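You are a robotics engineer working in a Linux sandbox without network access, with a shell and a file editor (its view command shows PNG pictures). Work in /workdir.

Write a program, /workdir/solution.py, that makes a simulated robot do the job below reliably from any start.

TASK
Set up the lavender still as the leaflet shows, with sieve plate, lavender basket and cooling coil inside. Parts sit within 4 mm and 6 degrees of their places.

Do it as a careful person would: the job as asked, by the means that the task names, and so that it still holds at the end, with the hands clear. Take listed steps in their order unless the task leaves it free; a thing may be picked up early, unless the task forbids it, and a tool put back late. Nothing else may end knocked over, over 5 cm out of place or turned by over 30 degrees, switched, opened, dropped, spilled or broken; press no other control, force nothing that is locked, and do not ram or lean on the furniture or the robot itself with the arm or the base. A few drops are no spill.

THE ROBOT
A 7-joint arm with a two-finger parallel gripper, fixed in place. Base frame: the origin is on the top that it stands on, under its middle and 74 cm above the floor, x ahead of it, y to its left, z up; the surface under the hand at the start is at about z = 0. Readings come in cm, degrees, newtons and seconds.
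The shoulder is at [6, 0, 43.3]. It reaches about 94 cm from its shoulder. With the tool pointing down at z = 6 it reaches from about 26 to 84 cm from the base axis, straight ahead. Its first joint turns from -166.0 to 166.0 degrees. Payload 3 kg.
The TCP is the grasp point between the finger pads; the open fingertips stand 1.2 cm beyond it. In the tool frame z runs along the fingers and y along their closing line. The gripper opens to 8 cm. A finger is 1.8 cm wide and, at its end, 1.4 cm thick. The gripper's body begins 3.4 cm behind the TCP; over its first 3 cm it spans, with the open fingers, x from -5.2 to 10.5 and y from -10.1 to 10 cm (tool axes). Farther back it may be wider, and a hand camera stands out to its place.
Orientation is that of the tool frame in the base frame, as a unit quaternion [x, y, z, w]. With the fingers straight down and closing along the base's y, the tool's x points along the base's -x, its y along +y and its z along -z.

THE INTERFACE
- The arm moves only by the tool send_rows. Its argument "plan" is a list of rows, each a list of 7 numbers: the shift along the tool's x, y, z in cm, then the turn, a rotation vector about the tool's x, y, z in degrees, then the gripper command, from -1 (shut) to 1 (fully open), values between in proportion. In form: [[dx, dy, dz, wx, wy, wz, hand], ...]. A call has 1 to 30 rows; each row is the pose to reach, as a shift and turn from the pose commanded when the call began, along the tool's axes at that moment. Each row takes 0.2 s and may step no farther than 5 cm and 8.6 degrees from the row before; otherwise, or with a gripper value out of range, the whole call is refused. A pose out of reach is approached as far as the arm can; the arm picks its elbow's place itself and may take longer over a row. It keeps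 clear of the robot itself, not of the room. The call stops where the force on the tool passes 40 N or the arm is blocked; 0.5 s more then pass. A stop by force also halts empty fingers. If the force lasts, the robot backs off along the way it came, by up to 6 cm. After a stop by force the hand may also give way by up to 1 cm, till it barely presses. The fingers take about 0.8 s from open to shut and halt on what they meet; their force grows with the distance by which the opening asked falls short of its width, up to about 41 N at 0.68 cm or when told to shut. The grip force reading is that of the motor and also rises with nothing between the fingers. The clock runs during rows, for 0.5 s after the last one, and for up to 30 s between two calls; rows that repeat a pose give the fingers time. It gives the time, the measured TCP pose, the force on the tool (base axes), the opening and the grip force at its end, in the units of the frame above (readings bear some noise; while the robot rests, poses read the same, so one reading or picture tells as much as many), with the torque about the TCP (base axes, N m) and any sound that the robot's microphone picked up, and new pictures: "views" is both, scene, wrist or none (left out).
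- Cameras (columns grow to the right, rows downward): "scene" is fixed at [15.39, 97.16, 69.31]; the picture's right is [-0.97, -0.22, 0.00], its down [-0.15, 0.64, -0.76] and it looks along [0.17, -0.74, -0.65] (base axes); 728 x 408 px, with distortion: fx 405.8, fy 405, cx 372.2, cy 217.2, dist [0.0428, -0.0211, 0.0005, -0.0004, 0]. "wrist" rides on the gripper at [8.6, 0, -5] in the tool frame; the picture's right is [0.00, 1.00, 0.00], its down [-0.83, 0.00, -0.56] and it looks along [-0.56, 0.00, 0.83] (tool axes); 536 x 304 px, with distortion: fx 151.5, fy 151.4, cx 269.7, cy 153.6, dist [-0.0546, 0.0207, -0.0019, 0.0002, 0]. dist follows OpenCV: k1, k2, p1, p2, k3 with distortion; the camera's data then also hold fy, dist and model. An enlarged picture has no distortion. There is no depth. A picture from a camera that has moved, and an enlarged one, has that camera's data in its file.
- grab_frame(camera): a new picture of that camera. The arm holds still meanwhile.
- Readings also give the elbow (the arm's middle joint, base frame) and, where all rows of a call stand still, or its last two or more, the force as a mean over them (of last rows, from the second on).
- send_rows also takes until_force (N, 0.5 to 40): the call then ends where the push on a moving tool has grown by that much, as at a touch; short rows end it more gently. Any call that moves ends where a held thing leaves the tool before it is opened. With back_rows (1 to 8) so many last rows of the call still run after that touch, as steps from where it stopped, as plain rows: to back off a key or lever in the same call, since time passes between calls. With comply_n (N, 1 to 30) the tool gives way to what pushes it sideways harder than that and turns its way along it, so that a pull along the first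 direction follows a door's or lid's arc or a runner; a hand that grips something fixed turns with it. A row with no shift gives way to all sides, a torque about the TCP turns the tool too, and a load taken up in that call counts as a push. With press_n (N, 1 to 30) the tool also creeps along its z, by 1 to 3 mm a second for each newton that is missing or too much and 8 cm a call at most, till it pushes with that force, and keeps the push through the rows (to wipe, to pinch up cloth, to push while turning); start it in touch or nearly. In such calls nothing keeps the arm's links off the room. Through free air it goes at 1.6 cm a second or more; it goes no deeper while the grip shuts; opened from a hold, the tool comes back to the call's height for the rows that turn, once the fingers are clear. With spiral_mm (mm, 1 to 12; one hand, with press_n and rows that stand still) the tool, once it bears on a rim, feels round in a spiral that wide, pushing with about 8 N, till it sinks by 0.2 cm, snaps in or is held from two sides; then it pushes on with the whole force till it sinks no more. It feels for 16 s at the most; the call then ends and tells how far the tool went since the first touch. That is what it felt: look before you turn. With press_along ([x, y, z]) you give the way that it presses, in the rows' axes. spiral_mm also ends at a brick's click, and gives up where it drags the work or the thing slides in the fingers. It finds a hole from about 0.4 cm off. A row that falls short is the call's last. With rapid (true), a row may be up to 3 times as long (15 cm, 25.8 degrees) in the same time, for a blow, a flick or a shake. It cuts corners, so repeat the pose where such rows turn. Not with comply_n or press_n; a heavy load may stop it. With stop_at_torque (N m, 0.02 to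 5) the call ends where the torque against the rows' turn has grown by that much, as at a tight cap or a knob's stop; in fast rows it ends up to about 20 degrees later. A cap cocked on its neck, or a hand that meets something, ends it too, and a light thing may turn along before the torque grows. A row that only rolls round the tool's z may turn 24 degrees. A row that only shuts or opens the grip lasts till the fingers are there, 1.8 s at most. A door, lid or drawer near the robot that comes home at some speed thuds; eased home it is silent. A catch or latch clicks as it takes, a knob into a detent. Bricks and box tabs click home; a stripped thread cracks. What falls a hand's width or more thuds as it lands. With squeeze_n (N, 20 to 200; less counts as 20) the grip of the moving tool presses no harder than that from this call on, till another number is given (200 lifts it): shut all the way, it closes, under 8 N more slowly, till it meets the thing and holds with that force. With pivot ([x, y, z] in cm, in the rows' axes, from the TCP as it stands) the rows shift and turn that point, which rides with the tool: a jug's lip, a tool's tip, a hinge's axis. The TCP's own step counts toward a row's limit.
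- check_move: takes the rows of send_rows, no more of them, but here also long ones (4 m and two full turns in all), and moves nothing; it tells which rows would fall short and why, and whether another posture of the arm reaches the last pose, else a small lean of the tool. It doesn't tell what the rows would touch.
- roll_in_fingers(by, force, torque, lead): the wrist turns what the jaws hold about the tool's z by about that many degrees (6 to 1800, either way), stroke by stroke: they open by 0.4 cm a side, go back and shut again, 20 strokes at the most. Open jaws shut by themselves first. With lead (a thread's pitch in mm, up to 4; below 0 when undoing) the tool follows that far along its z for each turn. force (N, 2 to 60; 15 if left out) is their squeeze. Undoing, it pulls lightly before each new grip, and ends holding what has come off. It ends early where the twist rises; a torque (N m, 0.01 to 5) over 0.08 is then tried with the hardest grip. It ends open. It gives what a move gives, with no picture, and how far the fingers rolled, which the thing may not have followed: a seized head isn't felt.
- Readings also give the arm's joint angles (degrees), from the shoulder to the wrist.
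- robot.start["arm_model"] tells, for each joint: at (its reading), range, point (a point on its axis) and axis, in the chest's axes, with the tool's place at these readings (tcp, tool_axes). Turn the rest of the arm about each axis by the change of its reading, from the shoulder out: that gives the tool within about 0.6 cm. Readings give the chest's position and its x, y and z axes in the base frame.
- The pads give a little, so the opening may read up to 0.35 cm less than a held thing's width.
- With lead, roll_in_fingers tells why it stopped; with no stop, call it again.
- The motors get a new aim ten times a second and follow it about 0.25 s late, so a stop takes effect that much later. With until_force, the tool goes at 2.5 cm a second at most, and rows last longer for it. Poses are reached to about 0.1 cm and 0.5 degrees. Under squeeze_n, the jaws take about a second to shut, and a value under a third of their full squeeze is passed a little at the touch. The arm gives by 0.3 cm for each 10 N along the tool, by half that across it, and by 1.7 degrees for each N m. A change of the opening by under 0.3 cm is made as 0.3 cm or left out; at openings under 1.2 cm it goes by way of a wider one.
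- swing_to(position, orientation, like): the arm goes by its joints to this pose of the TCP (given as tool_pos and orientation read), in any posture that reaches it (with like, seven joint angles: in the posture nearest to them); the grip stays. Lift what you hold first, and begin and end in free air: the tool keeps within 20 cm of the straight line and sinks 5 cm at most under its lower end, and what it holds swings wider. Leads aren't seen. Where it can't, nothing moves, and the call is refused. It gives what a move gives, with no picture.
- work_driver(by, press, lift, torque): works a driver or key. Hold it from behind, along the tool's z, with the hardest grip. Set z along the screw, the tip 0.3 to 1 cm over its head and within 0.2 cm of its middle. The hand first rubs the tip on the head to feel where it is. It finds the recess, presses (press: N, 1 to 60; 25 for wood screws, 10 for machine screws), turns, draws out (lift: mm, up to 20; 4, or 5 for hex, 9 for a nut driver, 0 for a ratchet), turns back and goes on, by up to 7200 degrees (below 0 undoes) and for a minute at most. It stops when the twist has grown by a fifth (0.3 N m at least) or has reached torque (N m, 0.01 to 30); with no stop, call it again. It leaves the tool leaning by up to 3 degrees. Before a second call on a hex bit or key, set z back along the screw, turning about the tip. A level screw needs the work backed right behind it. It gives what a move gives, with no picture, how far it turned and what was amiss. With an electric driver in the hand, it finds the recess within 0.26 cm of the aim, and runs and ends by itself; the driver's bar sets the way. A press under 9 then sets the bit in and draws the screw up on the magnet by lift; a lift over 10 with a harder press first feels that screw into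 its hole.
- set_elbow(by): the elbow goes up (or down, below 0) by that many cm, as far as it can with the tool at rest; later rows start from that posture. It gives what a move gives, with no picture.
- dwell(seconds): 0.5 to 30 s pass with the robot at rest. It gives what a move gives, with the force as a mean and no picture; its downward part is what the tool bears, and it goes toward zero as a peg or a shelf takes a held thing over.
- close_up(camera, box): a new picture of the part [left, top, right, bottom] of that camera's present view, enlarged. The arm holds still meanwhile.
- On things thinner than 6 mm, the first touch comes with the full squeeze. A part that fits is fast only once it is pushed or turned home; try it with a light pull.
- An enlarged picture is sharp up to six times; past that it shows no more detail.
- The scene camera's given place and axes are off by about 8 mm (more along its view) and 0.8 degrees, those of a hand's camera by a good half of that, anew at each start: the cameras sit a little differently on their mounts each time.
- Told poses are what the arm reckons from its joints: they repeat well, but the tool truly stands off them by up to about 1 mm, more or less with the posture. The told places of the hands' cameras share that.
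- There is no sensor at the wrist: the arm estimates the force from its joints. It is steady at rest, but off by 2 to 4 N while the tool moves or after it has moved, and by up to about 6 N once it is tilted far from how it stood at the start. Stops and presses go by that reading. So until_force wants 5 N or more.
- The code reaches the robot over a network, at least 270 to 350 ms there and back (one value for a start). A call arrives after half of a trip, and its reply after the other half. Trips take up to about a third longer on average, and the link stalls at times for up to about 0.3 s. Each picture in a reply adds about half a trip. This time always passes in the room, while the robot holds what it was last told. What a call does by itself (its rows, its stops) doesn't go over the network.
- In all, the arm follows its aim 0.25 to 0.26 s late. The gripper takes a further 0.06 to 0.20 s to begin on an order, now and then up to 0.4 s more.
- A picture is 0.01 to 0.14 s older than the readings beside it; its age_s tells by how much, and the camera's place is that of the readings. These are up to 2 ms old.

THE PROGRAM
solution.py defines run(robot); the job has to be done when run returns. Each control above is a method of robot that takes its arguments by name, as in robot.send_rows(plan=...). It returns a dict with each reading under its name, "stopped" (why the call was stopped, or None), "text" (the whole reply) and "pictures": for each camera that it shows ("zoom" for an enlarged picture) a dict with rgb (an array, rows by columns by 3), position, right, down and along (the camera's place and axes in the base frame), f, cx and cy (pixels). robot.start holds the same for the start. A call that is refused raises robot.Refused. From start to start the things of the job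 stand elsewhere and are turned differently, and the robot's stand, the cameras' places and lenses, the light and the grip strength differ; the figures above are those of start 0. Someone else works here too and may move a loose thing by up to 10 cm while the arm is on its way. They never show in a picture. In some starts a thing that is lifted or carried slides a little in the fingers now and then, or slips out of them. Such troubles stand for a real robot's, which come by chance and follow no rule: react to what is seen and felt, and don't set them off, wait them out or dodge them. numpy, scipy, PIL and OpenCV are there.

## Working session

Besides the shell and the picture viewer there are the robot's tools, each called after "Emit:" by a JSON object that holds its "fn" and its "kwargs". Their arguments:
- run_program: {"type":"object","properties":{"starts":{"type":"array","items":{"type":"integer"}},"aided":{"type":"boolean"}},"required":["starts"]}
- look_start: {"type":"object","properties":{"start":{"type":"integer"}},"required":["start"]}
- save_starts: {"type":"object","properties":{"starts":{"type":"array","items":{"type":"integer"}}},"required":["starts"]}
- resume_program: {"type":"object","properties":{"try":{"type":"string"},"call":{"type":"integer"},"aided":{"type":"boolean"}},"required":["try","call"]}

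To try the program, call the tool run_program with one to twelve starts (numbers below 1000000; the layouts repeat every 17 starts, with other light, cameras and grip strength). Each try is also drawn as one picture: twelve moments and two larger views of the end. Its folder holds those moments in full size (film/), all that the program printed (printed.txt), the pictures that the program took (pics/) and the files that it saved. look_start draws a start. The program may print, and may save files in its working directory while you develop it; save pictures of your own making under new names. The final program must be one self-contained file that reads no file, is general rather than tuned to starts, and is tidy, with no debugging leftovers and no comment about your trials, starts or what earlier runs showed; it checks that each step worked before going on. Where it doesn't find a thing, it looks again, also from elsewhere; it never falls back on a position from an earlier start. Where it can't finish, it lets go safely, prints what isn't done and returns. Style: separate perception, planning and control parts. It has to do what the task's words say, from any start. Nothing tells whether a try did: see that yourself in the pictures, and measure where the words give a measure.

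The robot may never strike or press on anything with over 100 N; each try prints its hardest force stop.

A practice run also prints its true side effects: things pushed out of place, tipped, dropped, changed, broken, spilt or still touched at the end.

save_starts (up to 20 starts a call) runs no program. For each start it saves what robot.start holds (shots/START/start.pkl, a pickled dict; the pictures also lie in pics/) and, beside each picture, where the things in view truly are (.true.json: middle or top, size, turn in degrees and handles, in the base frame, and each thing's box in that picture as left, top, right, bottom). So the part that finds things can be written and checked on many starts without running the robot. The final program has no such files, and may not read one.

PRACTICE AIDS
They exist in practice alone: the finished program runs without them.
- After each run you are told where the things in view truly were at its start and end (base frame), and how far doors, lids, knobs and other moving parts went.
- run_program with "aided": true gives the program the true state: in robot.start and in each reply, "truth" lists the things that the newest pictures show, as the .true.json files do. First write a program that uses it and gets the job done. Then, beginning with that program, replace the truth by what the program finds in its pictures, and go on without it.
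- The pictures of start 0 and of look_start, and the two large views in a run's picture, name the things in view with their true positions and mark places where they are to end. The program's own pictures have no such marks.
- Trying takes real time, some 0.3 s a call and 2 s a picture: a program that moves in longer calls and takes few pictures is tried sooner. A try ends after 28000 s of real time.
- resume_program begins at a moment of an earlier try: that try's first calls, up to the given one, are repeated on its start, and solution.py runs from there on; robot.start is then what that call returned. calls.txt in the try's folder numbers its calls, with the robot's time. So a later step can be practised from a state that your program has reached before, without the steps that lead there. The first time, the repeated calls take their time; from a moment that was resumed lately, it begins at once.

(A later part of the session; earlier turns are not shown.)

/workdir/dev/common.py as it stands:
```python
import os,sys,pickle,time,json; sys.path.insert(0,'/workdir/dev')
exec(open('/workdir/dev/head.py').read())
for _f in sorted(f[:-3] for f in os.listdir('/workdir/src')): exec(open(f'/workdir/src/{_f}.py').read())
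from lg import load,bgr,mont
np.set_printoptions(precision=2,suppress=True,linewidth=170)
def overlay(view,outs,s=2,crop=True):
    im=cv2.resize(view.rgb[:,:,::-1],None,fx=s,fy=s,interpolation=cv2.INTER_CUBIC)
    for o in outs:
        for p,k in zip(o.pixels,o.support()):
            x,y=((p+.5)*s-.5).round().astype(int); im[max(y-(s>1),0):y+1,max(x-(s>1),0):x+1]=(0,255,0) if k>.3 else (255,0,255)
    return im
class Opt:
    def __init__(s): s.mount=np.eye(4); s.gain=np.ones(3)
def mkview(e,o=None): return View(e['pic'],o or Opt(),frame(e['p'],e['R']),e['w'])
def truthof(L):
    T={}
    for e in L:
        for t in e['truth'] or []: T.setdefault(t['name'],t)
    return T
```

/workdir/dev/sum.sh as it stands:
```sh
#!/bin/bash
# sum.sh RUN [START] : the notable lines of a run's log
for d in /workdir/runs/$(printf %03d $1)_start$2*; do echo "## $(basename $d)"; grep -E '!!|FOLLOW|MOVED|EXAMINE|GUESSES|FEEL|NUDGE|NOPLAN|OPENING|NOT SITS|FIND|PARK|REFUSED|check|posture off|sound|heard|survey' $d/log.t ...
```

Emit:
{"fn": "run_program", "kwargs": {"starts": [154,157,158,159,161,163], "aided": true}}

```text
start 154: the program ran to its end; ended at 1096 s after 621 calls; force stops 0; side effects: none; picture: runs/033_start154/film.png
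truly, at the start (base frame, cm): still stand middle [25.3, -31.0, 6.7], turned -94.0 degrees; spirit burner middle [21.1, -6.5, 2.3], turned -1.0 degrees; large ring middle [36.3, -4.6, 0.5], turned 176.0 degrees; boiler middle [47.1, -27.7, 3.9], turned 164.0 degrees; sieve plate middle [2.2, -20.5, 1.2], turned -177.0 degrees; short column middle [35.1, 13.6, 3.8], turned 19.0 degrees; lavender basket middle [21.6, 11.8, 3.6], turned -129.0 degrees; onion dome middle [45.0, 7.0, 3.5], turned -177.0 degrees; blue flask middle [6.8, -49.4, 2.6], turned -113.0 degrees; funnel middle [18.0, -78.8, 1.8], turned -74.0 degrees; small ring middle [27.9, -60.7, 0.5], turned -90.0 degrees; tall cooler middle [17.2, -67.5, 5.0], turned -126.0 degrees; cooling coil middle [54.2, -44.0, 2.3], turned 168.0 degrees; swan neck middle [46.3, -63.9, 5.7], turned -76.0 degrees; thermometer middle [42.0, -45.9, 1.4], turned -128.0 degrees
truly, at the end (base frame, cm): still stand middle [25.3, -31.0, 6.7], turned -94.0 degrees; large ring middle [25.4, -24.6, 8.5], turned 146.0 degrees; boiler middle [25.8, -24.1, 12.0], turned 130.0 degrees; short column middle [25.8, -24.1, 18.6], turned -54.0 degrees; onion dome middle [25.8, -24.0, 24.8], turned 147.0 degrees; blue flask middle [24.7, -39.9, 4.8], turned -146.0 degrees; small ring middle [25.4, -40.0, 12.5], turned -94.0 degrees; tall cooler middle [24.8, -40.0, 17.1], turned -110.0 degrees; cooling coil middle [24.8, -40.0, 17.5], turned -150.0 degrees; swan neck middle [25.3, -32.0, 28.2], turned -94.0 degrees; thermometer middle [25.8, -24.0, 33.1], turned -92.0 degrees
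sieve plate: it has left the fingers
funnel: it is not where it was
cooling coil: it is not clearly seen in its seat
The still is set up.

start 157: the program ran to its end; ended at 1475 s after 629 calls; force stops 0; side effects: none; picture: runs/033_start157/film.png
truly, at the start (base frame, cm): still stand middle [41.0, -5.7, 6.7], turned 169.0 degrees; spirit burner middle [16.1, 31.6, 2.3], turned -142.0 degrees; large ring middle [23.4, 18.0, 0.5], turned -87.0 degrees; boiler middle [41.6, 19.3, 3.9], turned -75.0 degrees; sieve plate middle [21.3, 53.4, 1.2], turned 36.0 degrees; short column middle [40.2, 36.2, 3.8], turned 30.0 degrees; lavender basket middle [26.2, 30.5, 3.6], turned -95.0 degrees; onion dome middle [37.6, 53.2, 3.5], turned 164.0 degrees; funnel middle [26.2, -40.6, 1.8], turned 127.0 degrees; small ring middle [16.5, -26.8, 0.5], turned -55.0 degrees; tall cooler middle [31.2, -50.1, 5.0], turned 36.0 degrees; cooling coil middle [35.0, -25.0, 7.0], turned -90.0 degrees; swan neck middle [42.0, -32.0, 5.7], turned -90.0 degrees; thermometer middle [47.0, -30.2, 1.4], turned -88.0 degrees; oil phial middle [66.5, -2.0, 4.0], turned -84.0 degrees; oil phial middle [67.5, -7.5, 4.0], turned -104.0 degrees
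truly, at the end (base frame, cm): still stand middle [41.0, -5.7, 6.7], turned 169.0 degrees; spirit burner middle [47.8, -7.0, 4.5], turned 82.0 degrees; large ring middle [47.7, -7.7, 8.5], turned 169.0 degrees; boiler middle [47.9, -7.0, 12.0], turned -124.0 degrees; onion dome middle [56.5, 55.8, 2.8], turned 76.0 degrees; small ring middle [16.5, -26.8, 0.5], turned -55.0 degrees; leaflet middle [61.9, 31.5, 13.3], turned -91.0 degrees
spirit burner: it has left the fingers
sieve plate: it has left the fingers
short column: it has left the fingers
short column: it had to be put down tilted, and may have settled otherwise
onion dome: it has left the fingers
onion dome: there is no way to get at it
onion dome: there is no way to get at it
onion dome: there is no way to get at it
onion dome: there is no way to get at it
onion dome: there is no way to get at it
onion dome: there is no way to get at it
onion dome: there is no way to get at it
onion dome: there is no way to get at it
onion dome: there is no way to get at it
onion dome: there is no way to get at it
onion dome: there is no way to get at it
onion dome: there is no way to get at it
onion dome: there is no way to get at it
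onion dome: there is no way to get at it
onion dome: there is no way to get at it
onion dome: there is no way to get at it
onion dome: there is no way to get at it
onion dome: there is no way to get at it
Stopped: the onion dome could not be seated.
Not in place: onion dome, blue flask, funnel, small ring, tall cooler, cooling coil, swan neck, thermometer.

start 158: the program ran to its end; ended at 850 s after 526 calls; force stops 0; side effects: none; picture: runs/033_start158/film.png
truly, at the start (base frame, cm): still stand middle [33.6, -8.6, 6.7], turned -131.0 degrees; spirit burner middle [74.6, 13.6, 2.3], turned -84.0 degrees; large ring middle [51.4, -19.2, 0.5], turned 138.0 degrees; boiler middle [56.5, 7.5, 3.9], turned -114.0 degrees; sieve plate middle [36.0, 15.4, 1.2], turned -39.0 degrees; short column middle [66.5, 22.5, 3.8], turned -58.0 degrees; lavender basket middle [40.2, 32.0, 3.6], turned -28.0 degrees; onion dome middle [59.8, 34.2, 3.5], turned 25.0 degrees; funnel middle [39.7, -26.5, 1.8], turned 101.0 degrees; small ring middle [13.1, -22.6, 0.5], turned -127.0 degrees; tall cooler middle [-3.0, -42.7, 5.0], turned 131.0 degrees; cooling coil middle [21.2, -28.3, 7.0], turned -135.0 degrees; swan neck middle [21.2, -38.2, 5.7], turned -135.0 degrees; thermometer middle [26.6, -39.9, 1.4], turned -107.0 degrees
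truly, at the end (base frame, cm): still stand middle [33.6, -8.6, 6.7], turned -131.0 degrees; spirit burner middle [38.2, -3.4, 4.5], turned -125.0 degrees; large ring middle [38.8, -3.8, 8.5], turned -131.0 degrees; boiler middle [38.3, -3.3, 12.0], turned 125.0 degrees; short column middle [38.3, -3.3, 18.6], turned -80.0 degrees; onion dome middle [38.3, -3.2, 24.8], turned -16.0 degrees; small ring middle [27.8, -14.7, 12.5], turned -11.0 degrees; tall cooler middle [27.6, -15.3, 17.1], turned 180.0 degrees; cooling coil middle [27.6, -15.3, 17.5], turned -110.0 degrees; swan neck middle [33.0, -9.2, 28.2], turned -132.0 degrees; thermometer middle [38.4, -3.2, 33.1], turned -132.0 degrees
The still is set up.

start 159: the program ran to its end; ended at 981 s after 528 calls; force stops 0; side effects: none; picture: runs/033_start159/film.png
truly, at the start (base frame, cm): still stand middle [26.3, 7.7, 6.7], turned -88.0 degrees; spirit burner middle [3.7, 31.7, 2.3], turned -6.0 degrees; large ring middle [22.2, 34.4, 0.5], turned 4.0 degrees; boiler middle [40.6, 33.7, 3.9], turned 167.0 degrees; sieve plate middle [34.2, 44.2, 1.2], turned 6.0 degrees; short column middle [34.6, 60.7, 3.8], turned 77.0 degrees; lavender basket middle [21.1, 47.9, 3.6], turned 75.0 degrees; onion dome middle [20.5, 61.4, 3.5], turned -135.0 degrees; blue flask middle [15.5, -14.5, 2.6], turned -69.0 degrees; funnel middle [49.7, -10.2, 1.8], turned 27.0 degrees; small ring middle [25.7, -21.4, 0.5], turned -86.0 degrees; tall cooler middle [14.4, -27.9, 5.0], turned -65.0 degrees; cooling coil middle [47.5, 12.4, 2.3], turned -46.0 degrees; swan neck middle [42.1, -26.7, 5.7], turned -89.0 degrees; thermometer middle [48.7, -29.8, 1.4], turned 155.0 degrees; leaflet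 middle [59.8, 45.5, 13.3], turned -93.0 degrees
truly, at the end (base frame, cm): still stand middle [26.3, 7.7, 6.7], turned -88.0 degrees; spirit burner middle [26.1, 14.7, 4.5], turned -64.0 degrees; large ring middle [25.8, 15.3, 8.5], turned 32.0 degrees; boiler middle [26.1, 14.8, 12.0], turned 109.0 degrees; short column middle [26.1, 14.7, 18.6], turned 99.0 degrees; onion dome middle [26.1, 14.7, 24.8], turned -168.0 degrees; blue flask middle [26.7, -1.3, 4.8], turned 107.0 degrees; funnel middle [26.7, -1.3, 7.8], turned 101.0 degrees; small ring middle [27.3, -1.2, 12.5], turned -88.0 degrees; tall cooler middle [26.6, -1.3, 17.1], turned 28.0 degrees; cooling coil middle [26.6, -1.3, 17.5], turned -128.0 degrees; swan neck middle [26.4, 6.7, 28.2], turned -88.0 degrees; thermometer middle [26.1, 14.7, 33.1], turned -90.0 degrees
cooling coil: it is not clearly seen in its seat
The still is set up.

start 161: the program ran to its end; ended at 979 s after 519 calls; force stops 0; side effects: none; picture: runs/033_start161/film.png
truly, at the start (base frame, cm): still stand middle [27.0, -11.0, 6.7], turned -137.0 degrees; spirit burner middle [17.3, 5.6, 2.3], turned 60.0 degrees; large ring middle [35.0, 31.9, 0.5], turned 53.0 degrees; boiler middle [59.1, -0.7, 3.9], turned -139.0 degrees; sieve plate middle [64.6, 25.1, 1.2], turned -175.0 degrees; short column middle [71.2, 18.5, 3.8], turned -105.0 degrees; lavender basket middle [25.8, 24.5, 3.6], turned -108.0 degrees; onion dome middle [51.6, 14.5, 3.5], turned 27.0 degrees; funnel middle [35.7, -38.2, 1.8], turned 84.0 degrees; small ring middle [42.9, -21.8, 0.5], turned -69.0 degrees; tall cooler middle [-0.4, -40.1, 5.0], turned 13.0 degrees; cooling coil middle [6.1, -27.5, 2.3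], turned -44.0 degrees; swan neck middle [17.4, -46.4, 5.7], turned -123.0 degrees; leaflet middle [75.3, -10.0, 13.3], turned -134.0 degrees
truly, at the end (base frame, cm): still stand middle [27.0, -11.1, 6.7], turned -137.0 degrees; spirit burner middle [32.2, -6.4, 4.5], turned 22.0 degrees; large ring middle [32.3, -5.6, 8.5], turned -17.0 degrees; boiler middle [32.1, -6.3, 12.0], turned 54.0 degrees; short column middle [32.1, -6.3, 18.6], turned -161.0 degrees; onion dome middle [32.1, -6.2, 24.8], turned -9.0 degrees; blue flask middle [20.4, -17.1, 4.8], turned 143.0 degrees; funnel middle [20.4, -17.1, 7.8], turned -174.0 degrees; small ring middle [20.9, -17.7, 12.5], turned -137.0 degrees; tall cooler middle [20.4, -17.1, 17.1], turned 16.0 degrees; cooling coil middle [20.4, -17.1, 17.5], turned -169.0 degrees; swan neck middle [26.2, -11.6, 28.2], turned -137.0 degrees; thermometer middle [32.1, -6.2, 33.1], turned -137.0 degrees
spirit burner: the hand's way is blocked
spirit burner: the hand's way is blocked
spirit burner: the hand's way is blocked
spirit burner: the hand's way is blocked
small ring: the hand's way is blocked
The still is set up.

start 163: the program ran to its end; ended at 862 s after 505 calls; force stops 0; side effects: none; picture: runs/033_start163/film.png
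truly, at the start (base frame, cm): still stand middle [35.0, 7.9, 6.7], turned -174.0 degrees; spirit burner middle [42.2, 58.5, 2.3], turned -177.0 degrees; large ring middle [27.7, 37.3, 0.5], turned -93.0 degrees; boiler middle [43.2, 35.6, 3.9], turned -72.0 degrees; sieve plate middle [11.1, 29.9, 1.2], turned 82.0 degrees; short column middle [39.7, 49.0, 3.8], turned 30.0 degrees; lavender basket middle [24.0, 52.4, 3.6], turned 125.0 degrees; onion dome middle [30.6, 24.6, 3.5], turned -117.0 degrees; blue flask middle [20.1, -12.5, 2.6], turned -66.0 degrees; funnel middle [33.0, -39.4, 1.8], turned -149.0 degrees; small ring middle [30.0, -17.0, 0.5], turned -95.0 degrees; tall cooler middle [15.3, -28.4, 5.0], turned -75.0 degrees; cooling coil middle [42.8, -13.4, 7.0], turned -97.0 degrees; swan neck middle [48.9, -21.2, 5.7], turned -97.0 degrees; thermometer middle [31.4, -30.4, 1.4], turned 70.0 degrees; oil phial middle [64.5, -4.0, 4.0], turned -70.0 degrees
truly, at the end (base frame, cm): still stand middle [35.0, 7.9, 6.7], turned -174.0 degrees; spirit burner middle [42.0, 8.6, 4.5], turned 169.0 degrees; large ring middle [42.1, 8.0, 8.5], turned -174.0 degrees; boiler middle [42.0, 8.7, 12.0], turned -106.0 degrees; short column middle [42.0, 8.7, 18.6], turned -13.0 degrees; onion dome middle [41.9, 8.7, 24.8], turned -150.0 degrees; blue flask middle [26.1, 7.0, 4.8], turned 138.0 degrees; funnel middle [26.1, 6.9, 7.8], turned -163.0 degrees; small ring middle [26.6, 7.4, 12.5], turned -54.0 degrees; tall cooler middle [26.1, 7.0, 17.1], turned 61.0 degrees; cooling coil middle [26.1, 7.0, 17.5], turned 26.0 degrees; swan neck middle [33.9, 7.8, 28.2], turned -174.0 degrees; thermometer middle [41.9, 8.7, 33.1], turned -173.0 degrees
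The still is set up.
```

```bash
cd /workdir; dev/sum.sh 33 157 | head -70; dev/sum.sh 33 161;  dev/sum.sh 33 154
```

```text
## 033_start157
  41  113s   posture off [ 6.53  0.01 -6.82  0.15 -0.05 -0.36 -0.3 ]
  42  117s survey mount [-0.1   0.03  0.51] [-0.12  0.25  0.07] missing []
  65  143s !! spirit burner: it has left the fingers
  66  144s  FIND spirit burner
  75  153s   NOT SITS [35, 79] err[ 0.18 -0.17 -0.35] tilt 0.0/9 rel [0. 0. 0.]
  75  154s   EXAMINE spirit burner True 3 views best 79 [47.31 -6.79  4.89] err[-0.19  0.01  0.09] tilt 9.3/9 2s
 141  237s   GUESSES boiler 14.0 [('0.54', [42.0, 27.0, 4.0]), ('0.17', [40.0, 24.0, 5.0]), ('0.14', [44.0, 24.0, 5.0])] 1s
 141  237s   MOVED boiler from [41.41 19.32  3.9 ] to [41.76 26.64  3.9 ]
 141  237s   FOLLOW boiler True [41.76 26.64  3.9 ] err[-0.14  0.04 -0.  ] tilt 0.0/0 1s
 143  238s   MOVED short column from [39.93 36.14  3.75] to [39.98 36.5   3.75]
 184  297s !! sieve plate: it has left the fingers
 184  297s  FIND sieve plate
 193  313s   EXAMINE sieve plate False 3 views best 27 [41.7  39.72  1.23] err[ 9.61 -8.37  0.02] tilt 0.7/0 6s
 201  323s   MOVED short column from [39.98 36.5   3.75] to [40.   36.16  3.75]
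 201  327s   GUESSES sieve plate 25.0 [('0.70', [32.0, 48.0, 1.0]), ('0.36', [39.0, 63.0, 1.0]), ('0.25', [39.0, 63.0, 1.0])] 4s
 209  338s   EXAMINE sieve plate True 3 views best 76 [31.89 48.13  1.33] err[-0.22  0.03  0.12] tilt 0.5/0 1s
 264  408s !! short column: it has left the fingers
 264  408s  FIND short column
 274  426s   EXAMINE short column False 3 views best 3 [47.58 25.71  3.76] err[  7.5  -20.2    0.87] tilt 0.3/90 8s
 281  437s   posture off [ 9.05 -0.08 -9.09  0.09 -0.18 -0.11 -0.1 ]
 282  440s   GUESSES short column 25.0 [('0.57', [40.0, 46.0, 3.0]), ('0.42', [40.0, 46.0, 3.0]), ('0.14', [47.0, 1.0, 6.0])] 2s
 290  452s   EXAMINE short column True 3 views best 52 [39.92 45.89  2.94] err[-0.18 -0.01  0.04] tilt 90.5/90 1s
 313  489s  PARK short column c12.4 [38.29 38.26  2.88] tilt 11 [ 49.  40.  -2. 125.  -5.  26. -79.]
 325  504s !! short column: it had to be put down tilted, and may have settled otherwise
 325  504s  FIND short column
 334  513s   EXAMINE short column True 3 views best 50 [40.46 35.13  2.98] err[-0.14  0.03  0.08] tilt 90.9/91 2s
 412  606s    heard: thud
 413  608s !! onion dome: it has left the fingers
 413  608s  FIND onion dome
 422  621s   EXAMINE onion dome False 3 views best 0 [49.   38.36  3.52] err[ -7.5  -17.43   0.71] tilt 0.5/124 4s
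 430  635s   GUESSES onion dome 25.0 [('0.63', [56.0, 56.0, 3.0]), ('0.15', [56.0, 55.0, 4.0])] 4s
 439  648s   EXAMINE onion dome True 3 views best 59 [56.33 55.84  2.92] err[-0.17  0.04  0.12] tilt 123.7/124 4s
 448  664s  NOPLAN 5s
 458  677s   EXAMINE onion dome True 3 views best 61 [56.31 55.84  2.89] err[-0.19  0.04  0.09] tilt 123.7/124 2s
 458  695s  NUDGE None 18s
 458  695s !! onion dome: there is no way to get at it
 458  703s  NOPLAN 8s
 468  724s   EXAMINE onion dome True 3 views best 59 [56.32 55.85  2.92] err[-0.18  0.05  0.12] tilt 123.7/124 4s
 468  740s  NUDGE None 16s
 468  740s !! onion dome: there is no way to get at it
 468  748s  NOPLAN 8s
 478  767s   EXAMINE onion dome True 3 views best 60 [56.32 55.85  2.89] err[-0.18  0.05  0.09] tilt 123.6/124 2s
 478  783s  NUDGE None 17s
 478  783s !! onion dome: there is no way to get at it
 478  793s  NOPLAN 10s
 488  813s   EXAMINE onion dome True 3 views best 61 [56.31 55.84  2.92] err[-0.19  0.04  0.12] tilt 123.7/124 4s
 488  833s  NUDGE None 20s
 488  833s !! onion dome: there is no way to get at it
 488  839s  NOPLAN 6s
 498  857s   EXAMINE onion dome True 3 views best 60 [56.32 55.85  2.92] err[-0.18  0.05  0.12] tilt 123.8/124 2s
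 498  870s  NUDGE None 12s
 498  870s !! onion dome: there is no way to get at it
 498  875s  NOPLAN 5s
 508  893s   EXAMINE onion dome True 3 views best 60 [56.31 55.84  2.94] err[-0.19  0.04  0.14] tilt 123.6/124 2s
 508  906s  NUDGE None 13s
 508  906s !! onion dome: there is no way to get at it
 508  911s  NOPLAN 5s
 518  930s   EXAMINE onion dome True 3 views best 59 [56.33 55.83  2.89] err[-0.17  0.03  0.09] tilt 123.6/124 2s
 518  942s  NUDGE None 13s
 518  942s !! onion dome: there is no way to get at it
 518  947s  NOPLAN 5s
 528  966s   EXAMINE onion dome True 3 views best 59 [56.32 55.86  2.93] err[-0.18  0.06  0.13] tilt 123.8/124 2s
 528  979s  NUDGE None 12s
 528  979s !! onion dome: there is no way to get at it
 528  984s  NOPLAN 5s
 538 1005s   EXAMINE onion dome True 3 views best 61 [56.31 55.84  2.93] err[-0.19  0.04  0.13] tilt 123.7/124 2s
 538 1017s  NUDGE None 13s
 538 1017s !! onion dome: there is no way to get at it
 538 1023s  NOPLAN 5s
## 033_start161
  43  121s survey mount [ 0.11  0.26 -0.07] [-0.39 -0.24  0.06] missing []
  49  137s   check would fall short: row 1 (row 1: the arm would meet the robot's body; short by 2.9 cm and 0.0 degrees; no clear posture reaches the last pose from here;
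  49  137s !! spirit burner: the hand's way is blocked
  53  146s   check would fall short: row 1 (row 1: the arm would meet the robot's body; short by 0.8 cm and 0.0 degrees; no clear posture reaches the last pose from here;
  53  146s !! spirit burner: the hand's way is blocked
  57  156s   check would fall short: row 1 (row 1: the arm would meet the robot's body; short by 0.6 cm and 0.0 degrees; no clear posture reaches the last pose from here;
  57  156s !! spirit burner: the hand's way is blocked
  62  168s   check would fall short: row 1 (row 1: the arm would meet the robot's body; short by 2.6 cm and 0.0 degrees; no clear posture reaches the last pose from here;
  62  168s !! spirit burner: the hand's way is blocked
 348  706s !! small ring: the hand's way is blocked
 376  781s   FEEL [ 19.47 -20.31  13.32]
 519 1066s !! The still is set up.
 519 1066s !
## 033_start154
   2    2s   posture off [ 6.6  -0.11 -6.5   0.04 -0.5  -0.13  0.4 ]
   7    5s   posture off [-6.1  -0.01  6.    0.04  0.4  -0.03 -0.3 ]
  41  150s survey mount [-0.2  -0.08  0.63] [-0.23  0.06  0.26] missing []
 146  315s !! sieve plate: it has left the fingers
 146  315s  FIND sieve plate
 154  325s   EXAMINE sieve plate True 3 views best 71 [  0.48 -28.33   1.2 ] err[-0.22  0.07  0.  ] tilt 0.0/0 1s
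 177  354s  PARK sieve plate c0.2 [  3.14 -35.86   0.  ] tilt 8 [ -99.   34.    5.  150.   18.    4. -167.]
 354  660s   GUESSES funnel 14.0 [('0.17', [59.0, 32.0, 1.0]), ('0.12', [50.0, 11.0, 2.0]), ('0.09', [55.0, 26.0, 2.0])] 2s
 354  660s   FOLLOW funnel False [48.72 16.73  1.45] err[30.72 95.53 -0.35] tilt 119.2/0 2s
 354  660s !! funnel: it is not where it was
 354  660s  FIND funnel
 363  679s   EXAMINE funnel False 3 views best 28 [48.72 16.73  1.45] err[30.72 95.53 -0.35] tilt 119.2/0 10s
 371  708s   GUESSES funnel 25.0 [('0.07', [48.0, -1.0, 1.0]), ('0.06', [41.0, 8.0, 1.0]), ('0.05', [38.0, 26.0, 2.0])] 18s
 400  832s   GUESSES funnel 88.0 [('0.59', [18.0, -79.0, 2.0]), ('0.13', [-19.0, -30.0, 2.0]), ('0.10', [13.0, 38.0, 2.0])] 97s
 408  851s   EXAMINE funnel True 3 views best 79 [ 17.65 -78.91   1.8 ] err[-0.35 -0.11  0.  ] tilt 0.0/0 2s
 502  972s   MOVED thermometer from [ 41.82 -46.01   1.4 ] to [ 41.84 -45.9    1.4 ]
 541 1051s   NOT SITS [0, 0, 0] err[-0.23  0.05  0.1 ] tilt 0.2/1 rel [ 0.01 -0.    0.08]
 541 1051s !! cooling coil: it is not clearly seen in its seat
 541 1051s  FIND cooling coil
 551 1062s   EXAMINE cooling coil True 3 views best 77 [ 24.68 -40.12  17.51] err[-0.12 -0.12  0.01] tilt 0.0/1 0s
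 606 1250s   FEEL [ 25.66 -24.18  33.93]
 621 1275s !! The still is set up.
 621 1275s !
```

View /workdir/runs/033_start157/film.png

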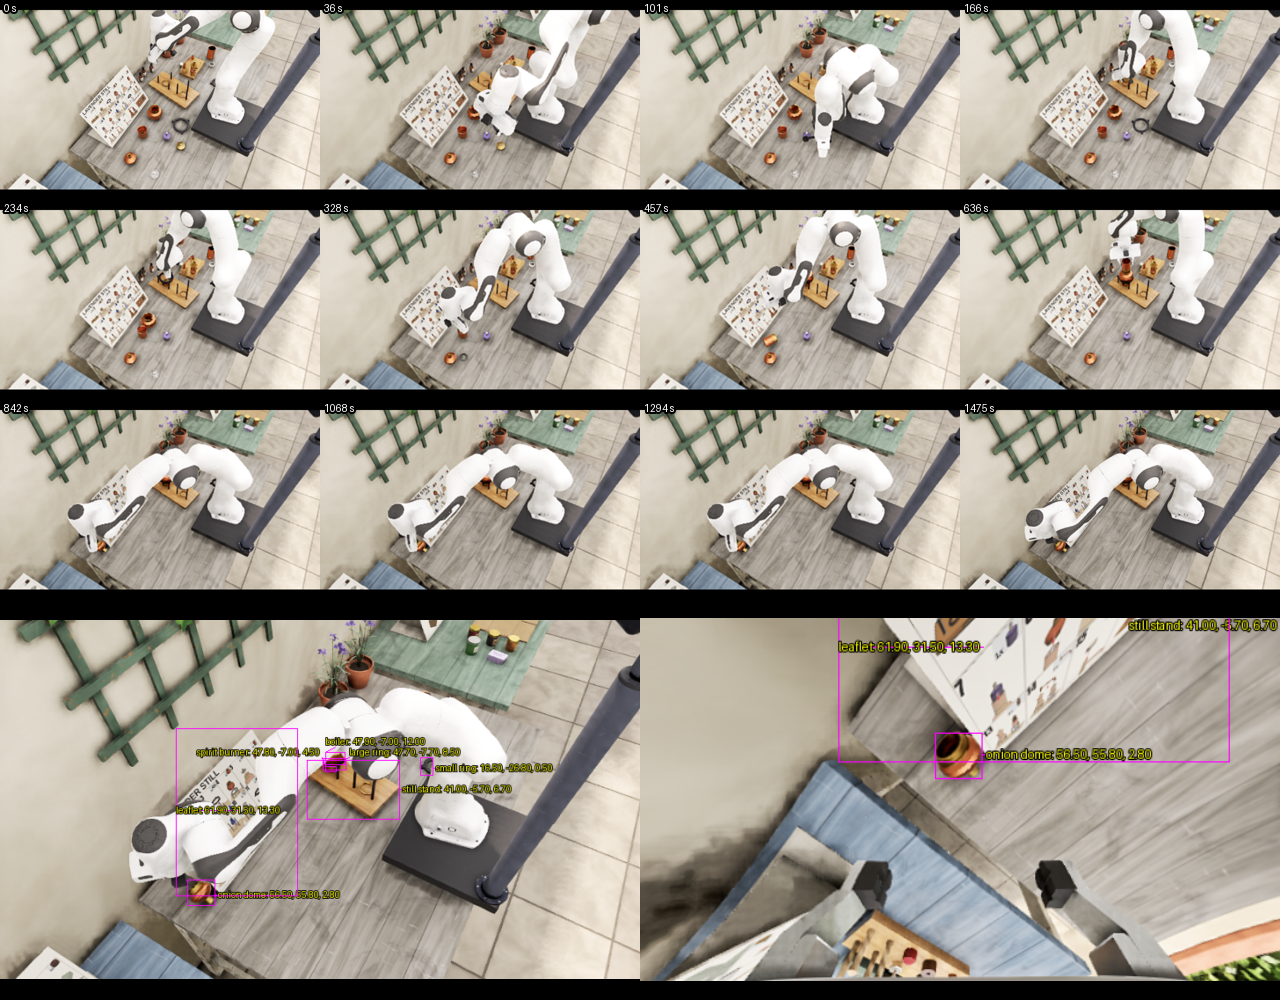

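```bash
cd /workdir && sed -n 132,440p src/h_plan.py
```

```text
    """Points on the part, in the tool's frame."""
    return apply(inverse(grasp.tool), kind.bulk.surface(1.0))


class Planner:
    """Plans for one part among the other things, from the posture that the arm has now."""

    def __init__(self, kinematics, things, table, joints, failed=()):
        self.kinematics, self.table, self.joints, self.failed = kinematics, table, np.asarray(joints), failed
        self.space = Space(kinematics, things)

    def distance(self, joints):
        """A cost for the way from the present posture."""
        return np.abs((joints - self.joints) / (400, 300, 300, 300, 300, 300, 300)).sum(axis=-1)

    def effort(self, joints):
        return self.kinematics.strain(joints) + self.distance(joints)

    def transfer(self, kind, pose, depth, goals):
        """The best grasp with which the part can be taken from `depth` deep in a seat and set at one of the goals."""
        best, bound, patience = None, COSTLIEST + max([0] + [goal.cost for goal in goals]), np.inf
        for grasp in grasps_of(kind, lean_of(pose) > 20):
            patience -= 1
            if grasp.cost + 1.0 >= bound or patience < 0:
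                break
            pick = self.visit(kind, pose, depth, grasp, min(bound - grasp.cost, COSTLIEST), picking=True)
            place = pick and self.placing(kind, goals, grasp, bound - grasp.cost - pick.cost)
            if place:
                best = Plan(grasp.cost + pick.cost + place.cost, grasp, pick, place)
                bound, patience = best.cost - 0.4, 4 * (pick.cost + place.cost) ** 1.5
        return best

    def placing(self, kind, goals, grasp, bound=np.inf):
        """The best way to set the held part at the first of the goals that it can be taken to."""
        for goal in goals:
            allowed = min(bound - goal.cost, COSTLIEST)
            visit = allowed > 0 and self.visit(kind, goal.pose, goal.depth, grasp, allowed, picking=False)
            if visit:
                return visit._replace(cost=visit.cost + goal.cost)
        return None

    def regrasp_pays(self, kind, plan, goals):
        """Whether a far better grasp than the plan's would do at the goals, if the part stood free on the table."""
        return any(self.placing(kind, goals, grasp, plan.place.cost + 4) for grasp in grasps_of(kind)
                   if grasp.cost < plan.grasp.cost - 5 and apply(grasp.tool, HAND_CORNERS)[:, 2].min() > 0.1)

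    def visit(self, kind, pose, depth, grasp, bound, picking):
        """The best way for the hand to take the part from a pose or to leave it there, if it costs under `bound`."""
        poses = kind.spins(pose)
        tools = np.array(poses) @ grasp.tool
        efforts = np.maximum(*(self.kinematics.least_costs(shift(z=rise) @ tools, self.effort) for rise in (0, depth + 2)))
        gaps = PICK_GAPS if picking else RELEASE_GAPS
        openings = [(cost, min(grasp.width + extra, FULL_OPENING)) for extra, cost in gaps.items()]
        queue = [(effort, k, None, None) for k, effort in enumerate(efforts) if tools[k, 2, 2] < 0.3
                 and not any(close(tools[k], other, 1, 12) for other in self.failed)]
        heapq.heapify(queue)
        best, tries = None, 0
        while queue and queue[0][0] < bound - 0.2 and tries < (3 if best else 9):
            _, k, cost, opening = heapq.heappop(queue)
            if cost is None:
                cost, opening = min((cost + self.crowding(self.space.hand_room(tools[k], opening, 1.2)), opening)
                                    for cost, opening in openings)
                heapq.heappush(queue, (efforts[k] + cost, k, cost, opening))
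                continue
            tries += 1
            for extra, route in self.routes(kind, poses[k], grasp, depth, opening, LOOKOUT_HEIGHT * picking):
                effort, joints = self.postures_along(tools[k], route, picking)
                if cost + extra + effort < bound:
                    bound = cost + extra + effort
                    best = Visit(bound, poses[k], depth, route, joints, opening)
                if effort < efforts[k] + 0.7:
                    break
        return best

    @staticmethod
    def crowding(room):
        return 3.0 * (1.2 - room) ** 2 if room >= LEAST_ROOM else np.inf

    def routes(self, kind, pose, grasp, depth, opening, height):
        """Ways out to free air, with their costs: up out of the seat or aside, then on upward or at a slant.

        The empty hand goes up to `height`, and a part that might swing down in the fingers gets room to hang."""
        tool, load = pose @ grasp.tool, load_of(kind, grasp)
        own, free = columns_of(apply(pose, kind.points)), TRAVEL_MARGIN + 0.2
        lever = abs(np.cross(apply(pose, kind.weight) - tool[:3, 3], UP) @ tool[:3, 1])
        hanging = np.linalg.norm(load, axis=1).max() + free if lever > 1.5 else 0.0
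        outward = heading(tool[:3, 3] - self.kinematics.shoulder)
        aside = 3.5 * level(heading(np.cross(tool[:3, 1], UP)))
        mouths = [(0.0, UP * (depth + 2.5), min(0.7, self.space.load_room(moved(tool, UP * (depth + 0.8)), load) - 0.2))]
        mouths += [(2.0, UP + side * aside, 0.7) for side in (1, -1) if not depth]
        ways = [(0.0, UP), (0.5, unit(0.3 * UP - tool[:3, 2]))]
        ways += [(0.3 * slant + 0.15 + abs(off) / 200, unit(UP + slant * level(outward + off)))
                 for off in (0, -25, 25, -50, 50) for slant in (0.5, 1.0, 1.7)]
        for (first, mouth, least), (then, way) in itertools.product(mouths, sorted(ways, key=lambda way: way[0])):
            offsets = [*np.linspace(0 * mouth, mouth, int(np.linalg.norm(mouth)) + 2)[1:], *np.outer(range(1, 20), way) + mouth]
            tightest, loaded = 1.2, None
            for offset in offsets:
                there = moved(tool, offset)
                room, beside = self.space.hand_room(there, opening, free + 0.1), hand_distance(there, opening, own)
                tightest = min(tightest, room)
                if room < LEAST_ROOM or beside < 0.05:
                    break
                if offset[2] < depth + 0.8:
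                    continue
                carried = self.space.load_room(there, load, free + 0.1)
                if carried < least:
                    break
                if loaded is None and offset[2] >= mouth[2] and min(room, carried) > free and there[2, 3] > hanging:
                    loaded = offset
                if loaded is not None and min(room, beside) > free and offset[2] > max(5.0, height - tool[2, 3]):
                    yield first + then + self.crowding(tightest) / 3, Route(mouth, loaded, offset)
                    break

    def postures_along(self, spot, route, picking):
        """The cost of the arm's postures along a route from a tool pose, and the posture in which to come in."""
        kinematics, outside = self.kinematics, moved(spot, route.empty if picking else route.loaded)
        inner, outer, last = (kinematics.postures(tool) for tool in (spot, outside, moved(spot, route.empty)))
        if not (len(inner) and len(last) and np.any(kinematics.margin(outer) > JOINT_MARGIN)):
            return np.inf, None
        within = kinematics.strain(inner) + np.where(self.space.arm_room(inner) < 1.0, np.inf, 0)
        hard = np.min(within[:, None] + np.maximum(np.abs(inner[:, None] - outer).max(axis=2) - 30, 0) / 10, axis=0)

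        def cost(joints):
            nearest = np.argmin(np.abs(joints[:, None, 3:] - outer[:, 3:]).max(axis=2)
                                + 0.1 * np.abs(joints[:, None, 2] - outer[:, 2]), axis=1)
            own = kinematics.strain(joints)
            return np.maximum(own, hard[nearest]) + 0.2 * own + self.distance(joints) + self.ban(joints)

        joints = kinematics.best(outside, cost)
        return cost(joints[None])[0], joints

    def ban(self, joints):
        """An infinite cost for the postures that the arm cannot swing to."""
        free = (self.kinematics.margin(joints) > JOINT_MARGIN) & (self.space.arm_room(joints) >= TRAVEL_MARGIN)
        return np.where(free, 0, np.inf)

    def overhang(self, spots):
        """How far each spot lies outside of what is known to be table."""
        return np.maximum(np.max(spots[:, :2] @ self.table[:, :2].T + self.table[:, 2], axis=1), 0)

    def roominess(self, spots):
        """For each spot of the table, how well the hand could work there."""
        beside = [np.minimum(self.space.tree.query(spots * (1, 1, 0) + UP * z)[0], most) for z, most in ((1, 9), (8, 14), (17, 14))]
        awkward = np.maximum(np.abs(np.hypot(spots[:, 0], spots[:, 1]) - 50) - 13, 0) / 3
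        return np.mean(beside, axis=0) - awkward - 2 * self.overhang(spots)

    def parking(self, kind, holes, found, rounds):
        """Goals for setting a part down, in order to take it anew: the holes, then the roomiest spots of the table.

        The more upright, the better; the more `rounds` it has been parked, the worse to leave it tilted as it was `found`."""
        spots = np.array([level(a) * r for a in range(-100, 101, 3) for r in range(32, 69, 2)])
        spots, avoid = spots[self.overhang(spots) == 0], apply(found, kind.body.middle)
        merit = self.roominess(spots) - np.linalg.norm(spots - avoid, axis=1) / 30
        merit[np.linalg.norm(spots - avoid, axis=1) < 8] = -np.inf
        chosen = []
        for spot in spots[np.argsort(-merit)]:
            if len(chosen) < 2 and all(np.linalg.norm(spot - other) > 10 for other in chosen):
                chosen.append(spot)
        goals = [Goal(hole, HOLE_DEPTH) for hole in holes]
        if not kind.round:
            jutting = kind.points[np.hypot(*kind.points[:, :2].T) > 5]
            poses = [hole @ turn(z=a) for hole in holes for a in range(30, 360, 30)]
            goals += [Goal(pose, HOLE_DEPTH, 4.0) for pose in poses if self.space.clearance(apply(pose, jutting)) > 0.5]
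        for tilt, spot in itertools.product(kind.downs, chosen):
            cost = LYING_COST * ((abs(tilt) - kind.downs[0]) / 90 + rounds * (abs(tilt) > max(lean_of(found) - 20, 0)))
            poses = [moved(turn(z=heading(spot) + 130 * rounds) @ pose, spot) for pose in kind.attitudes(tilt, 60)]
            goals += [Goal(pose, 0.0, cost) for pose in poses if self.space.clearance(apply(pose, kind.points)) > 1.0]
        spins = range(0, 360, 30) if kind.dial else [0]
        return [goal._replace(pose=goal.pose @ turn(z=spin)) for goal in goals for spin in spins]

    def nudge(self, kind, pose):
        """The push with the shut fingers that leaves the most room for taking a part, or None."""
        points, weight = apply(pose, kind.points), apply(pose, kind.weight)
        flat = (points - weight) * (1, 1, 0)
        spread = np.sum(flat ** 2, axis=1).mean()
        grasps = grasps_of(kind, lean_of(pose) > 20)
        hands = [(spin @ grasp.tool, min(grasp.width + 1, FULL_OPENING)) for grasp in grasps
                 if grasp.cost < grasps[0].cost + 8 for spin in kind.spins(pose)]
        hands = [hand for hand in hands if hand[0][2, 2] < -0.5 and apply(hand[0], HAND_CORNERS)[:, 2].min() > 0.1]
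        hands = hands[::len(hands) // 150 + 1]

        def motion(lever, way):
            share = spread / (spread + lever @ lever)
            return nudged(np.eye(4), (*way * share, 0, 0, math.degrees(np.cross(lever, way)[2] * share / spread)), weight)

        def merit(lever, way):
            move = motion(lever, way)
            access = max([0.0] + [self.space.hand_room(move @ tool, opening) for tool, opening in hands])
            return 3 * access + self.roominess(apply(move, [weight]))[0] - np.linalg.norm(way) / 10

        trials = [(np.zeros(3), level(a) * length) for a in range(0, 360, 15) for length in (3, 6, 9, 12)]
        trials += [(level(a + side) * (extent - inset), level(a) * length) for a in range(0, 360, 15) for side in (90, -90)
                   for length in (2, 3.5) for inset in (1.2, 2.8) if (extent := np.max(flat @ level(a + side))) > 4.5]
        least, now = min(0.5, self.space.clearance(points) - 0.15), merit(*np.zeros((2, 3)))
        rated = [(merit(lever, way), lever, way) for lever, way in trials
                 if all(self.space.clearance(apply(motion(lever, k / 6 * way), points[::3])) > least for k in range(1, 7))]
        pushes = (self.pushing(columns_of(points), weight + lever, way, motion(lever, way) @ pose)
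                  for rating, lever, way in sorted(rated, key=lambda entry: -entry[0]) if rating > now)
        return next(filter(None, pushes), None)

    def pushing(self, own, aim, way, outcome):
        """How the hand can push the points of a part along a way through the point `aim`; or None."""
        ahead, room = unit(way), self.space.hand_room
        stroke = way + PUSH_GAP * ahead
        for height, tilt, yaw in itertools.product((-0.5, 0.5, 1.3, 2.1), (0, -13, 13, -26, 26), range(0, 360, 15)):
            tools = (tool_down(aim + UP * height - back * ahead, heading(way) + yaw, tilt) for back in np.arange(10, 0, -0.2))
            tool = next((tool for tool in tools if hand_distance(tool, 0, own) < PUSH_GAP), None)
            if (tool is None or PALM_FIELD.nearest(columns_of(apply(inverse(tool), own.T))) < 1.1
                    or hand_distance(moved(tool, PUSH_GAP * ahead), 0, own) > 0.1
                    or any(room(moved(tool, share * stroke), 0) < 0.4 for share in np.linspace(0, 1, 10))
                    or any(close(tool, other, 1, 12) for other in self.failed)):
                continue
            for above in (rise * direction for rise in (LOOKOUT_HEIGHT, 24) for direction in (UP, -tool[:3, 2])):
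                down, up = ([moved(tool, end + share * above) for share in np.linspace(0, 1, 20)] for end in (0, stroke))
                if (all(room(there, 0) > 0.4 for there in down + up) and all(hand_distance(there, 0, own) > 0.25 for there in down)
                        and room(down[-1], FULL_OPENING) >= TRAVEL_MARGIN and room(up[-1], FULL_OPENING) > 1
                        and self.kinematics.least_costs(down[::19] + up[::19], self.kinematics.strain).max() < 4):
                    return Push(tool, stroke, above, self.kinematics.best(down[-1], self.effort), outcome)
        return None

    def lookout(self, point, distance, yaws):
        """The handiest posture from which the camera sees a point, facing one of these ways; or None."""
        tools = [tool_down((0, 0, 0), yaw, tilt) for yaw in yaws for tilt in (0, -15, 15, -30)]
        tools = [moved(tool, point - apply(tool, LENS + distance * CLEAR_SIGHT)) for tool in tools]
        efforts = self.kinematics.least_costs(tools, self.effort) + np.tile((0, 0.2, 0.2, 0.5), len(yaws))
        for k in np.argsort(efforts)[:np.sum(efforts < 8)]:
            if self.space.hand_room(tools[k], FULL_OPENING, 2.8) >= 2.8:
                joints = self.kinematics.best(tools[k], lambda joints: self.effort(joints) + self.ban(joints))
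                if joints is not None and self.effort(joints) + self.ban(joints) < 9:
                    return joints
        return None


class Router:
    """Finds ways for the arm through free air, from its present posture, with the points of a held part if any."""

    SWEEP = np.array([0.6, 0.6, 0.3, 0.5, 0.25, 0.25, 0.12])  # about how far a degree of each joint moves the hand
    STRIDE = np.array([10, 12, 10, 7, 20, 14, 25])

    def __init__(self, space, joints, opening, load):
        self.space, self.kinematics, self.joints, self.opening, self.load = space, space.kinematics, joints, opening, load
        self.tool = self.kinematics.tool(joints)
        self.room_here, self.arm_room_here = space.room(self.tool, opening, load), space.arm_room(joints)

    def path(self, goal):
        """Postures through which the arm can swing to the posture `goal`, or None."""
        if self.free(self.joints, goal):
            return [goal]
        free = functools.lru_cache(None)(lambda first, last: self.free(np.array(first), np.array(last)))
        ends = [self.escapes(self.joints), self.escapes(goal)]
        for (_, first), (_, last) in sorted(itertools.product(*ends), key=lambda pair: pair[0][0] + pair[1][0]):
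            stops = [tuple(posture) for posture in (self.joints, first, last, goal)]
            if free(*stops[:2]) and free(*stops[2:]) and free(*stops[1:3]):
                return self.shortened([self.joints, first, last, goal])
        return self.detour(goal)

    def escapes(self, joints):
        """The posture itself and others above it, with their costs."""
        tool, found = self.kinematics.tool(joints), [(0.0, joints)]
        outward = level(heading(tool[:3, 3] - self.kinematics.shoulder))
        for rise, out in itertools.product((0, 5, 10, 16, 23, 32, 42), (0, -9, 9, -20, 18)):
            if (rise or out) and tool[2, 3] + rise < 62:
                other = self.kinematics.nearest(moved(tool, rise * UP + out * outward), joints, 40)
                if other is not None and self.kinematics.margin(other) > JOINT_MARGIN:
                    found.append((rise + abs(out) / 2 + np.abs(other - joints).max() / 20, other))
        return found

    def detour(self, goal, rounds=900):
        """Grow random chains of postures from both ends, favouring high ones, till two of them can be joined."""
        random = np.random.default_rng(0)
        trees = [[self.joints]], [[goal]]
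        for k in range(rounds):
            own, other = trees[k % 2], trees[1 - k % 2]
            heights = np.minimum(self.kinematics.tool(np.array([chain[-1] for chain in own]))[:, 2, 3], 50)
            chain = own[np.argmax(heights + random.gumbel(size=len(own)) * 6)]
            posture = np.clip(chain[-1] + random.normal(size=7) * self.STRIDE * random.uniform(0.3, 1.3),
                              self.kinematics.low + JOINT_MARGIN, self.kinematics.high - JOINT_MARGIN)
            if self.free(chain[-1], posture):
                own.append(chain + [posture])
                for near in sorted(other, key=lambda end: np.abs(end[-1] - posture) @ self.SWEEP)[:2]:
                    if self.free(posture, near[-1]):
                        return self.shortened((own[-1] + near[::-1])[::-1 if k % 2 else 1])
        return None

    def shortened(self, stops):
        """The stops after the first, without those that can be skipped."""
        if len(stops) == 1:
            return []
        k = next(k for k in range(len(stops) - 1, 0, -1) if k == 1 or self.free(stops[0], stops[k]))
        return [stops[k]] * bool(np.any(stops[k] != stops[0])) + self.shortened(stops[k:])

    def free(self, first, last):
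        """Whether the joints can go straight from one posture to the other; less room will do near a tight start."""
        count = int(np.abs(last - first) @ self.SWEEP / 1.2) + 2
        joints = np.linspace(first, last, count)
        tools = self.kinematics.tool(joints)
        gone = np.linalg.norm(tools[:, :3, 3] - self.tool[:3, 3], axis=1)
        needed = np.minimum(TRAVEL_MARGIN, self.room_here - 0.2 + gone / 8) - 0.01
        arm_needs = np.minimum(needed - 1.0, self.arm_room_here - 0.2 + gone / 16)
        order = sorted(range(count), key=lambda k: (k % 8 > 0, k % 2))
        return bool(np.all(tools[:, 2, 2] < 0.4)
                    and all(self.space.room(tools[k], self.opening, self.load) >= needed[k] for k in order)
                    and np.all(self.space.arm_room(joints) >= arm_needs))
```

```bash
cd /workdir/dev && grep -E "^ (39[0-9]|40[0-9]|41[0-9]) " ../runs/033_start157/log.txt | cut -c1-200; cat p4.py; cat worlds.py; cat top.py | head -30
```

```text
 390  583s     support short column 54 err[-0.11  0.06 -0.02] tilt 0.0/0
 390  583s   held [42, 44, 44, 44, 54] shift [-0.17 -0.1   0.05] [ 0. -0.  0.] err[-0.09  0.15 -0.05] tilt 0.2/0 toseat [-0.08 -0.01  1.1 ] 0.3 w1.10 F [2.4 0.3 0.9]
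 392  585s     support short column 58 err[-0.12  0.06 -0.02] tilt 0.0/0
 392  585s   held [46, 49, 50, 50, 58] shift [-0.17 -0.1   0.05] [ 0. -0.  0.] err[-0.07  0.09 -0.1 ] tilt 0.3/0 toseat [0.06 0.02 1.25] 0.3 w1.10 F [ 1.9 -1.6 -0.5]
 393  588s   stop send_rows stopped in row 12: touch;  [1.1, 0.0, 0.8] [48.0, -6.73, 23.78]
 394  590s   held [31, 34, 33, 28] shift [-0.17 -0.1   0.05] [ 0. -0.  0.] err[-0.09  0.08 -0.11] tilt 0.3/0 toseat [ 0.03  0.   -0.06] 0.3 w1.10 F [1.1 0.  0.8]
 397  594s   left stayed/came [40, 8] open 2.40
 398  595s   sits [42, 43, 9] err[-0.16  0.07 -0.04] tilt 0.0/0 rel [-0.04  0.01  0.  ]
 398  595s ===== onion dome
 398  595s  plan onion dome c0.7(0.5 0.1) grasp [0.  0.  6.4] w 2.15 tilts 0 0 open 4.15 3.3499999999999996 depth 0.0 1.0 0s
 403  598s     refit onion dome s0.75 err[-0.23  0.   -0.  ] tilt 0.0/0
 406  600s     refit onion dome s0.74 err[-0.24  0.    0.  ] tilt 0.0/0
 411  605s   held [32, 68, 68, 67] shift [ 0.04 -0.1  -0.01] [ 0.  0. -0.] err[-0.21  0.04  0.01] tilt 0.5/0 toseat [-10.49  60.05 -18.91] 0.5 w2.18 F [ 0.6 -0.4 -2.1]
 411  605s  insert onion dome c0.6 [47.78 -6.84 21.33] tilt 0 [ -9. -12.  -0. 150.  -0.  42. -68.]
 412  606s   stop swing_to the held thing left the tool; the commanded pose is now the  [3.2, -2.5, 2.6] [49.63, 37.92, 21.42]
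 412  606s    heard: thud
 413  608s !! onion dome: it has left the fingers
 413  608s  FIND onion dome
"""p4.py layout seed [names] : recovery plans for parts that have fallen over"""
from p1 import *
K=Kinematics(START); q=np.array(START['joint angles'],float)
s=int(sys.argv[1]); rng=np.random.default_rng(int(sys.argv[2])); sc=world(s); names=sys.argv[3:]
class Sc:
    failed=[]
    def planner(s,*w): return Planner(K,sc.things(*w),sc.table,q)
A=Assembler.__new__(Assembler); A.scene=sc; A.scout=Sc()
for part in sc.parts:
    k=part.kind; seat=sc.seat_of(part); home=part.middle
    for rest in k.rests if not names or any(n in k.name for n in names) else ():
        if (k.name,rest) in (('boiler',180),('funnel',90)): continue
        P=A.scout.planner(part)
        for _ in range(200):
            a=rng.uniform(); spot=(a*home+(1-a)*seat[:3,3]+rng.normal(size=3)*6)*(1,1,0)
            pose=moved(turn(z=rng.uniform(0,360))@k.attitudes(rest,400)[0]@turn(z=rng.uniform(0,360)*(k.dial is not None)),spot)
            if P.space.clearance(apply(pose,k.points))>0.1: break
        part.pose=pose; A.parked=[]; out=[]; t0=time.time(); ok=False
        for step in range(6):
            plan=A.plan(part)
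            if plan is None:
                push=A.scout.planner(part).nudge(k,part.pose); out.append('nudge' if push else 'NOWAY')
                if not push: break
                part.pose=push.outcome; continue
            v=A.scout.planner(part).placing(k,[Goal(seat,k.depth)],plan.grasp)
            ok=v is not None
            if not ok: v=A.scout.planner(part).placing(k,A.parking(A.scout.planner(part),part),plan.grasp); A.parked.append(part)
            if v is None: out.append('NOPARK'); break
            out.append('%s c%.0f g%.0f t%.0f>%.0f'%('seat' if ok else 'park%.0f'%angle_between(v.pose[:3,2],UP),plan.cost,plan.grasp.cost,tilt_of(plan.pick.pose@plan.grasp.tool),tilt_of(v.pose@plan.grasp.tool)))
            part.pose=v.pose; t=lean_of(v.pose)
            if not ok and t>1 and k.downs[0]==0:
                r=max([0]+[r for r in k.rests if r<=t+1])
                if k.name=='funnel': r=min(r,62)
                if abs(r-t)>1:
                    P=frame((0,0,0),rotation_of(unit(np.cross(UP,v.pose[:3,2]))*(r-t))@v.pose[:3,:3]); m=apply(v.pose,k.body.middle)-apply(P,k.body.middle)
                    part.pose=moved(P,[m[0],m[1],-apply(P,k.body.corners)[:,2].min()])
            if ok: break
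        print('ok ' if ok else 'BAD',s,k.name.split()[-1],rest,spot[:2].round(),' | '.join(out),'%.0fs'%(time.time()-t0),flush=True)
    part.pose=seat
from common import *
import glob
def rundir(s): return glob.glob(f'/workdir/runs/01[12]_start{s}')[0]
def survey(s):
    L=pickle.load(open(rundir(s)+'/log.pkl','rb'))
    for e in L: e['pic']['rgb']=cv2.imdecode(e['pic']['png'],1)
    return L
def truths(s):
    T=[]
    def add(t):
        if not any(u['name']==t['name'] and np.linalg.norm(np.subtract(u['centre'],t['centre']))<2 for u in T): T.append(t)
    for e in pickle.load(open(rundir(s)+'/log.pkl','rb')):
        for t in e['truth'] or []: add(t)
    for d in glob.glob('/workdir/shots/*'):
        if int(os.path.basename(d))%17==s:
            for f in glob.glob(d+'/pics/*.true.json')+glob.glob(d+'/*.true.json'):
                j=json.load(open(f)); j=j if isinstance(j,list) else j.get('things',j)
                for t in j:
                    if t['name'] in ('lavender plant','oil phial','leaflet','parts board'): add(t)
    return T
if __name__=='__main__':
  for s in range(17):
    T=truths(s)
    print(s,[(t['name'][:9],t['centre'][:2],t['yaw']) for t in T if t['name'] in ('lavender plant','leaflet')],[(t['name'],t['centre'],t['yaw'],t['tilt'],t['size']) for t in T if t['tilt']>3])
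KINDS={k.name:k for k in (STAND,*PARTS,PARTS_BOARD,LEAFLET,PLANT,PHIAL)}
def pose_of(t):
    """model pose from a truth entry (upright things only)"""
    c=np.array(t['centre'],float); k=KINDS[t['name']]; z0=t['foot_top_z'][0]
    T=frame([c[0],c[1],0])@turn(z=t['yaw'])
    if t['tilt']>3: return None
    if 'ring' in k.name: return T@shift(y=-0.7,z=z0)
    if k.name=='swan neck': return T@shift(x=-8,z=z0)
    if k.name=='parts board': return T@shift(x=-8,y=3.5)
    if k.name in('leaflet','still stand','lavender plant'): return T
    return T@shift(z=z0)
KINDS['still stand']=STAND
from p1 import *
def top(sc,c,R=28,s=8):
    im=np.full((2*R*s,2*R*s,3),255,np.uint8)
    px=lambda P:np.stack([(c[1]-P[...,1]+R)*s,(c[0]-P[...,0]+R)*s],-1).astype(np.int32)
    for t in sorted(sc.things(),key=lambda t:t.kind.bulk.bounds[1][2]):
        for sh in t.kind.bulk.shapes:
            P=apply(t.pose@sh.at,sh.corners); cv2.polylines(im,[cv2.convexHull(px(P))],True,(0,0,255) if 'coil' in t.name else (90,90,90),1)
        cv2.putText(im,t.name.split()[-1],tuple(map(int,px(t.middle))),0,.4,(255,0,0),1)
    cv2.line(im,tuple(map(int,px(np.array(c)))),tuple(map(int,px(np.array(c)*.85))),(0,160,0),1)
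    return im
if __name__=='__main__':
    ims=[]
    for s in map(int,sys.argv[1:]):
        sc=world(s); c=sc.named['cooling coil'].middle; print(s,c); ims.append(top(sc,c))
    mont(ims,3,'/workdir/v/a.png',1,sys.argv[1:])
```

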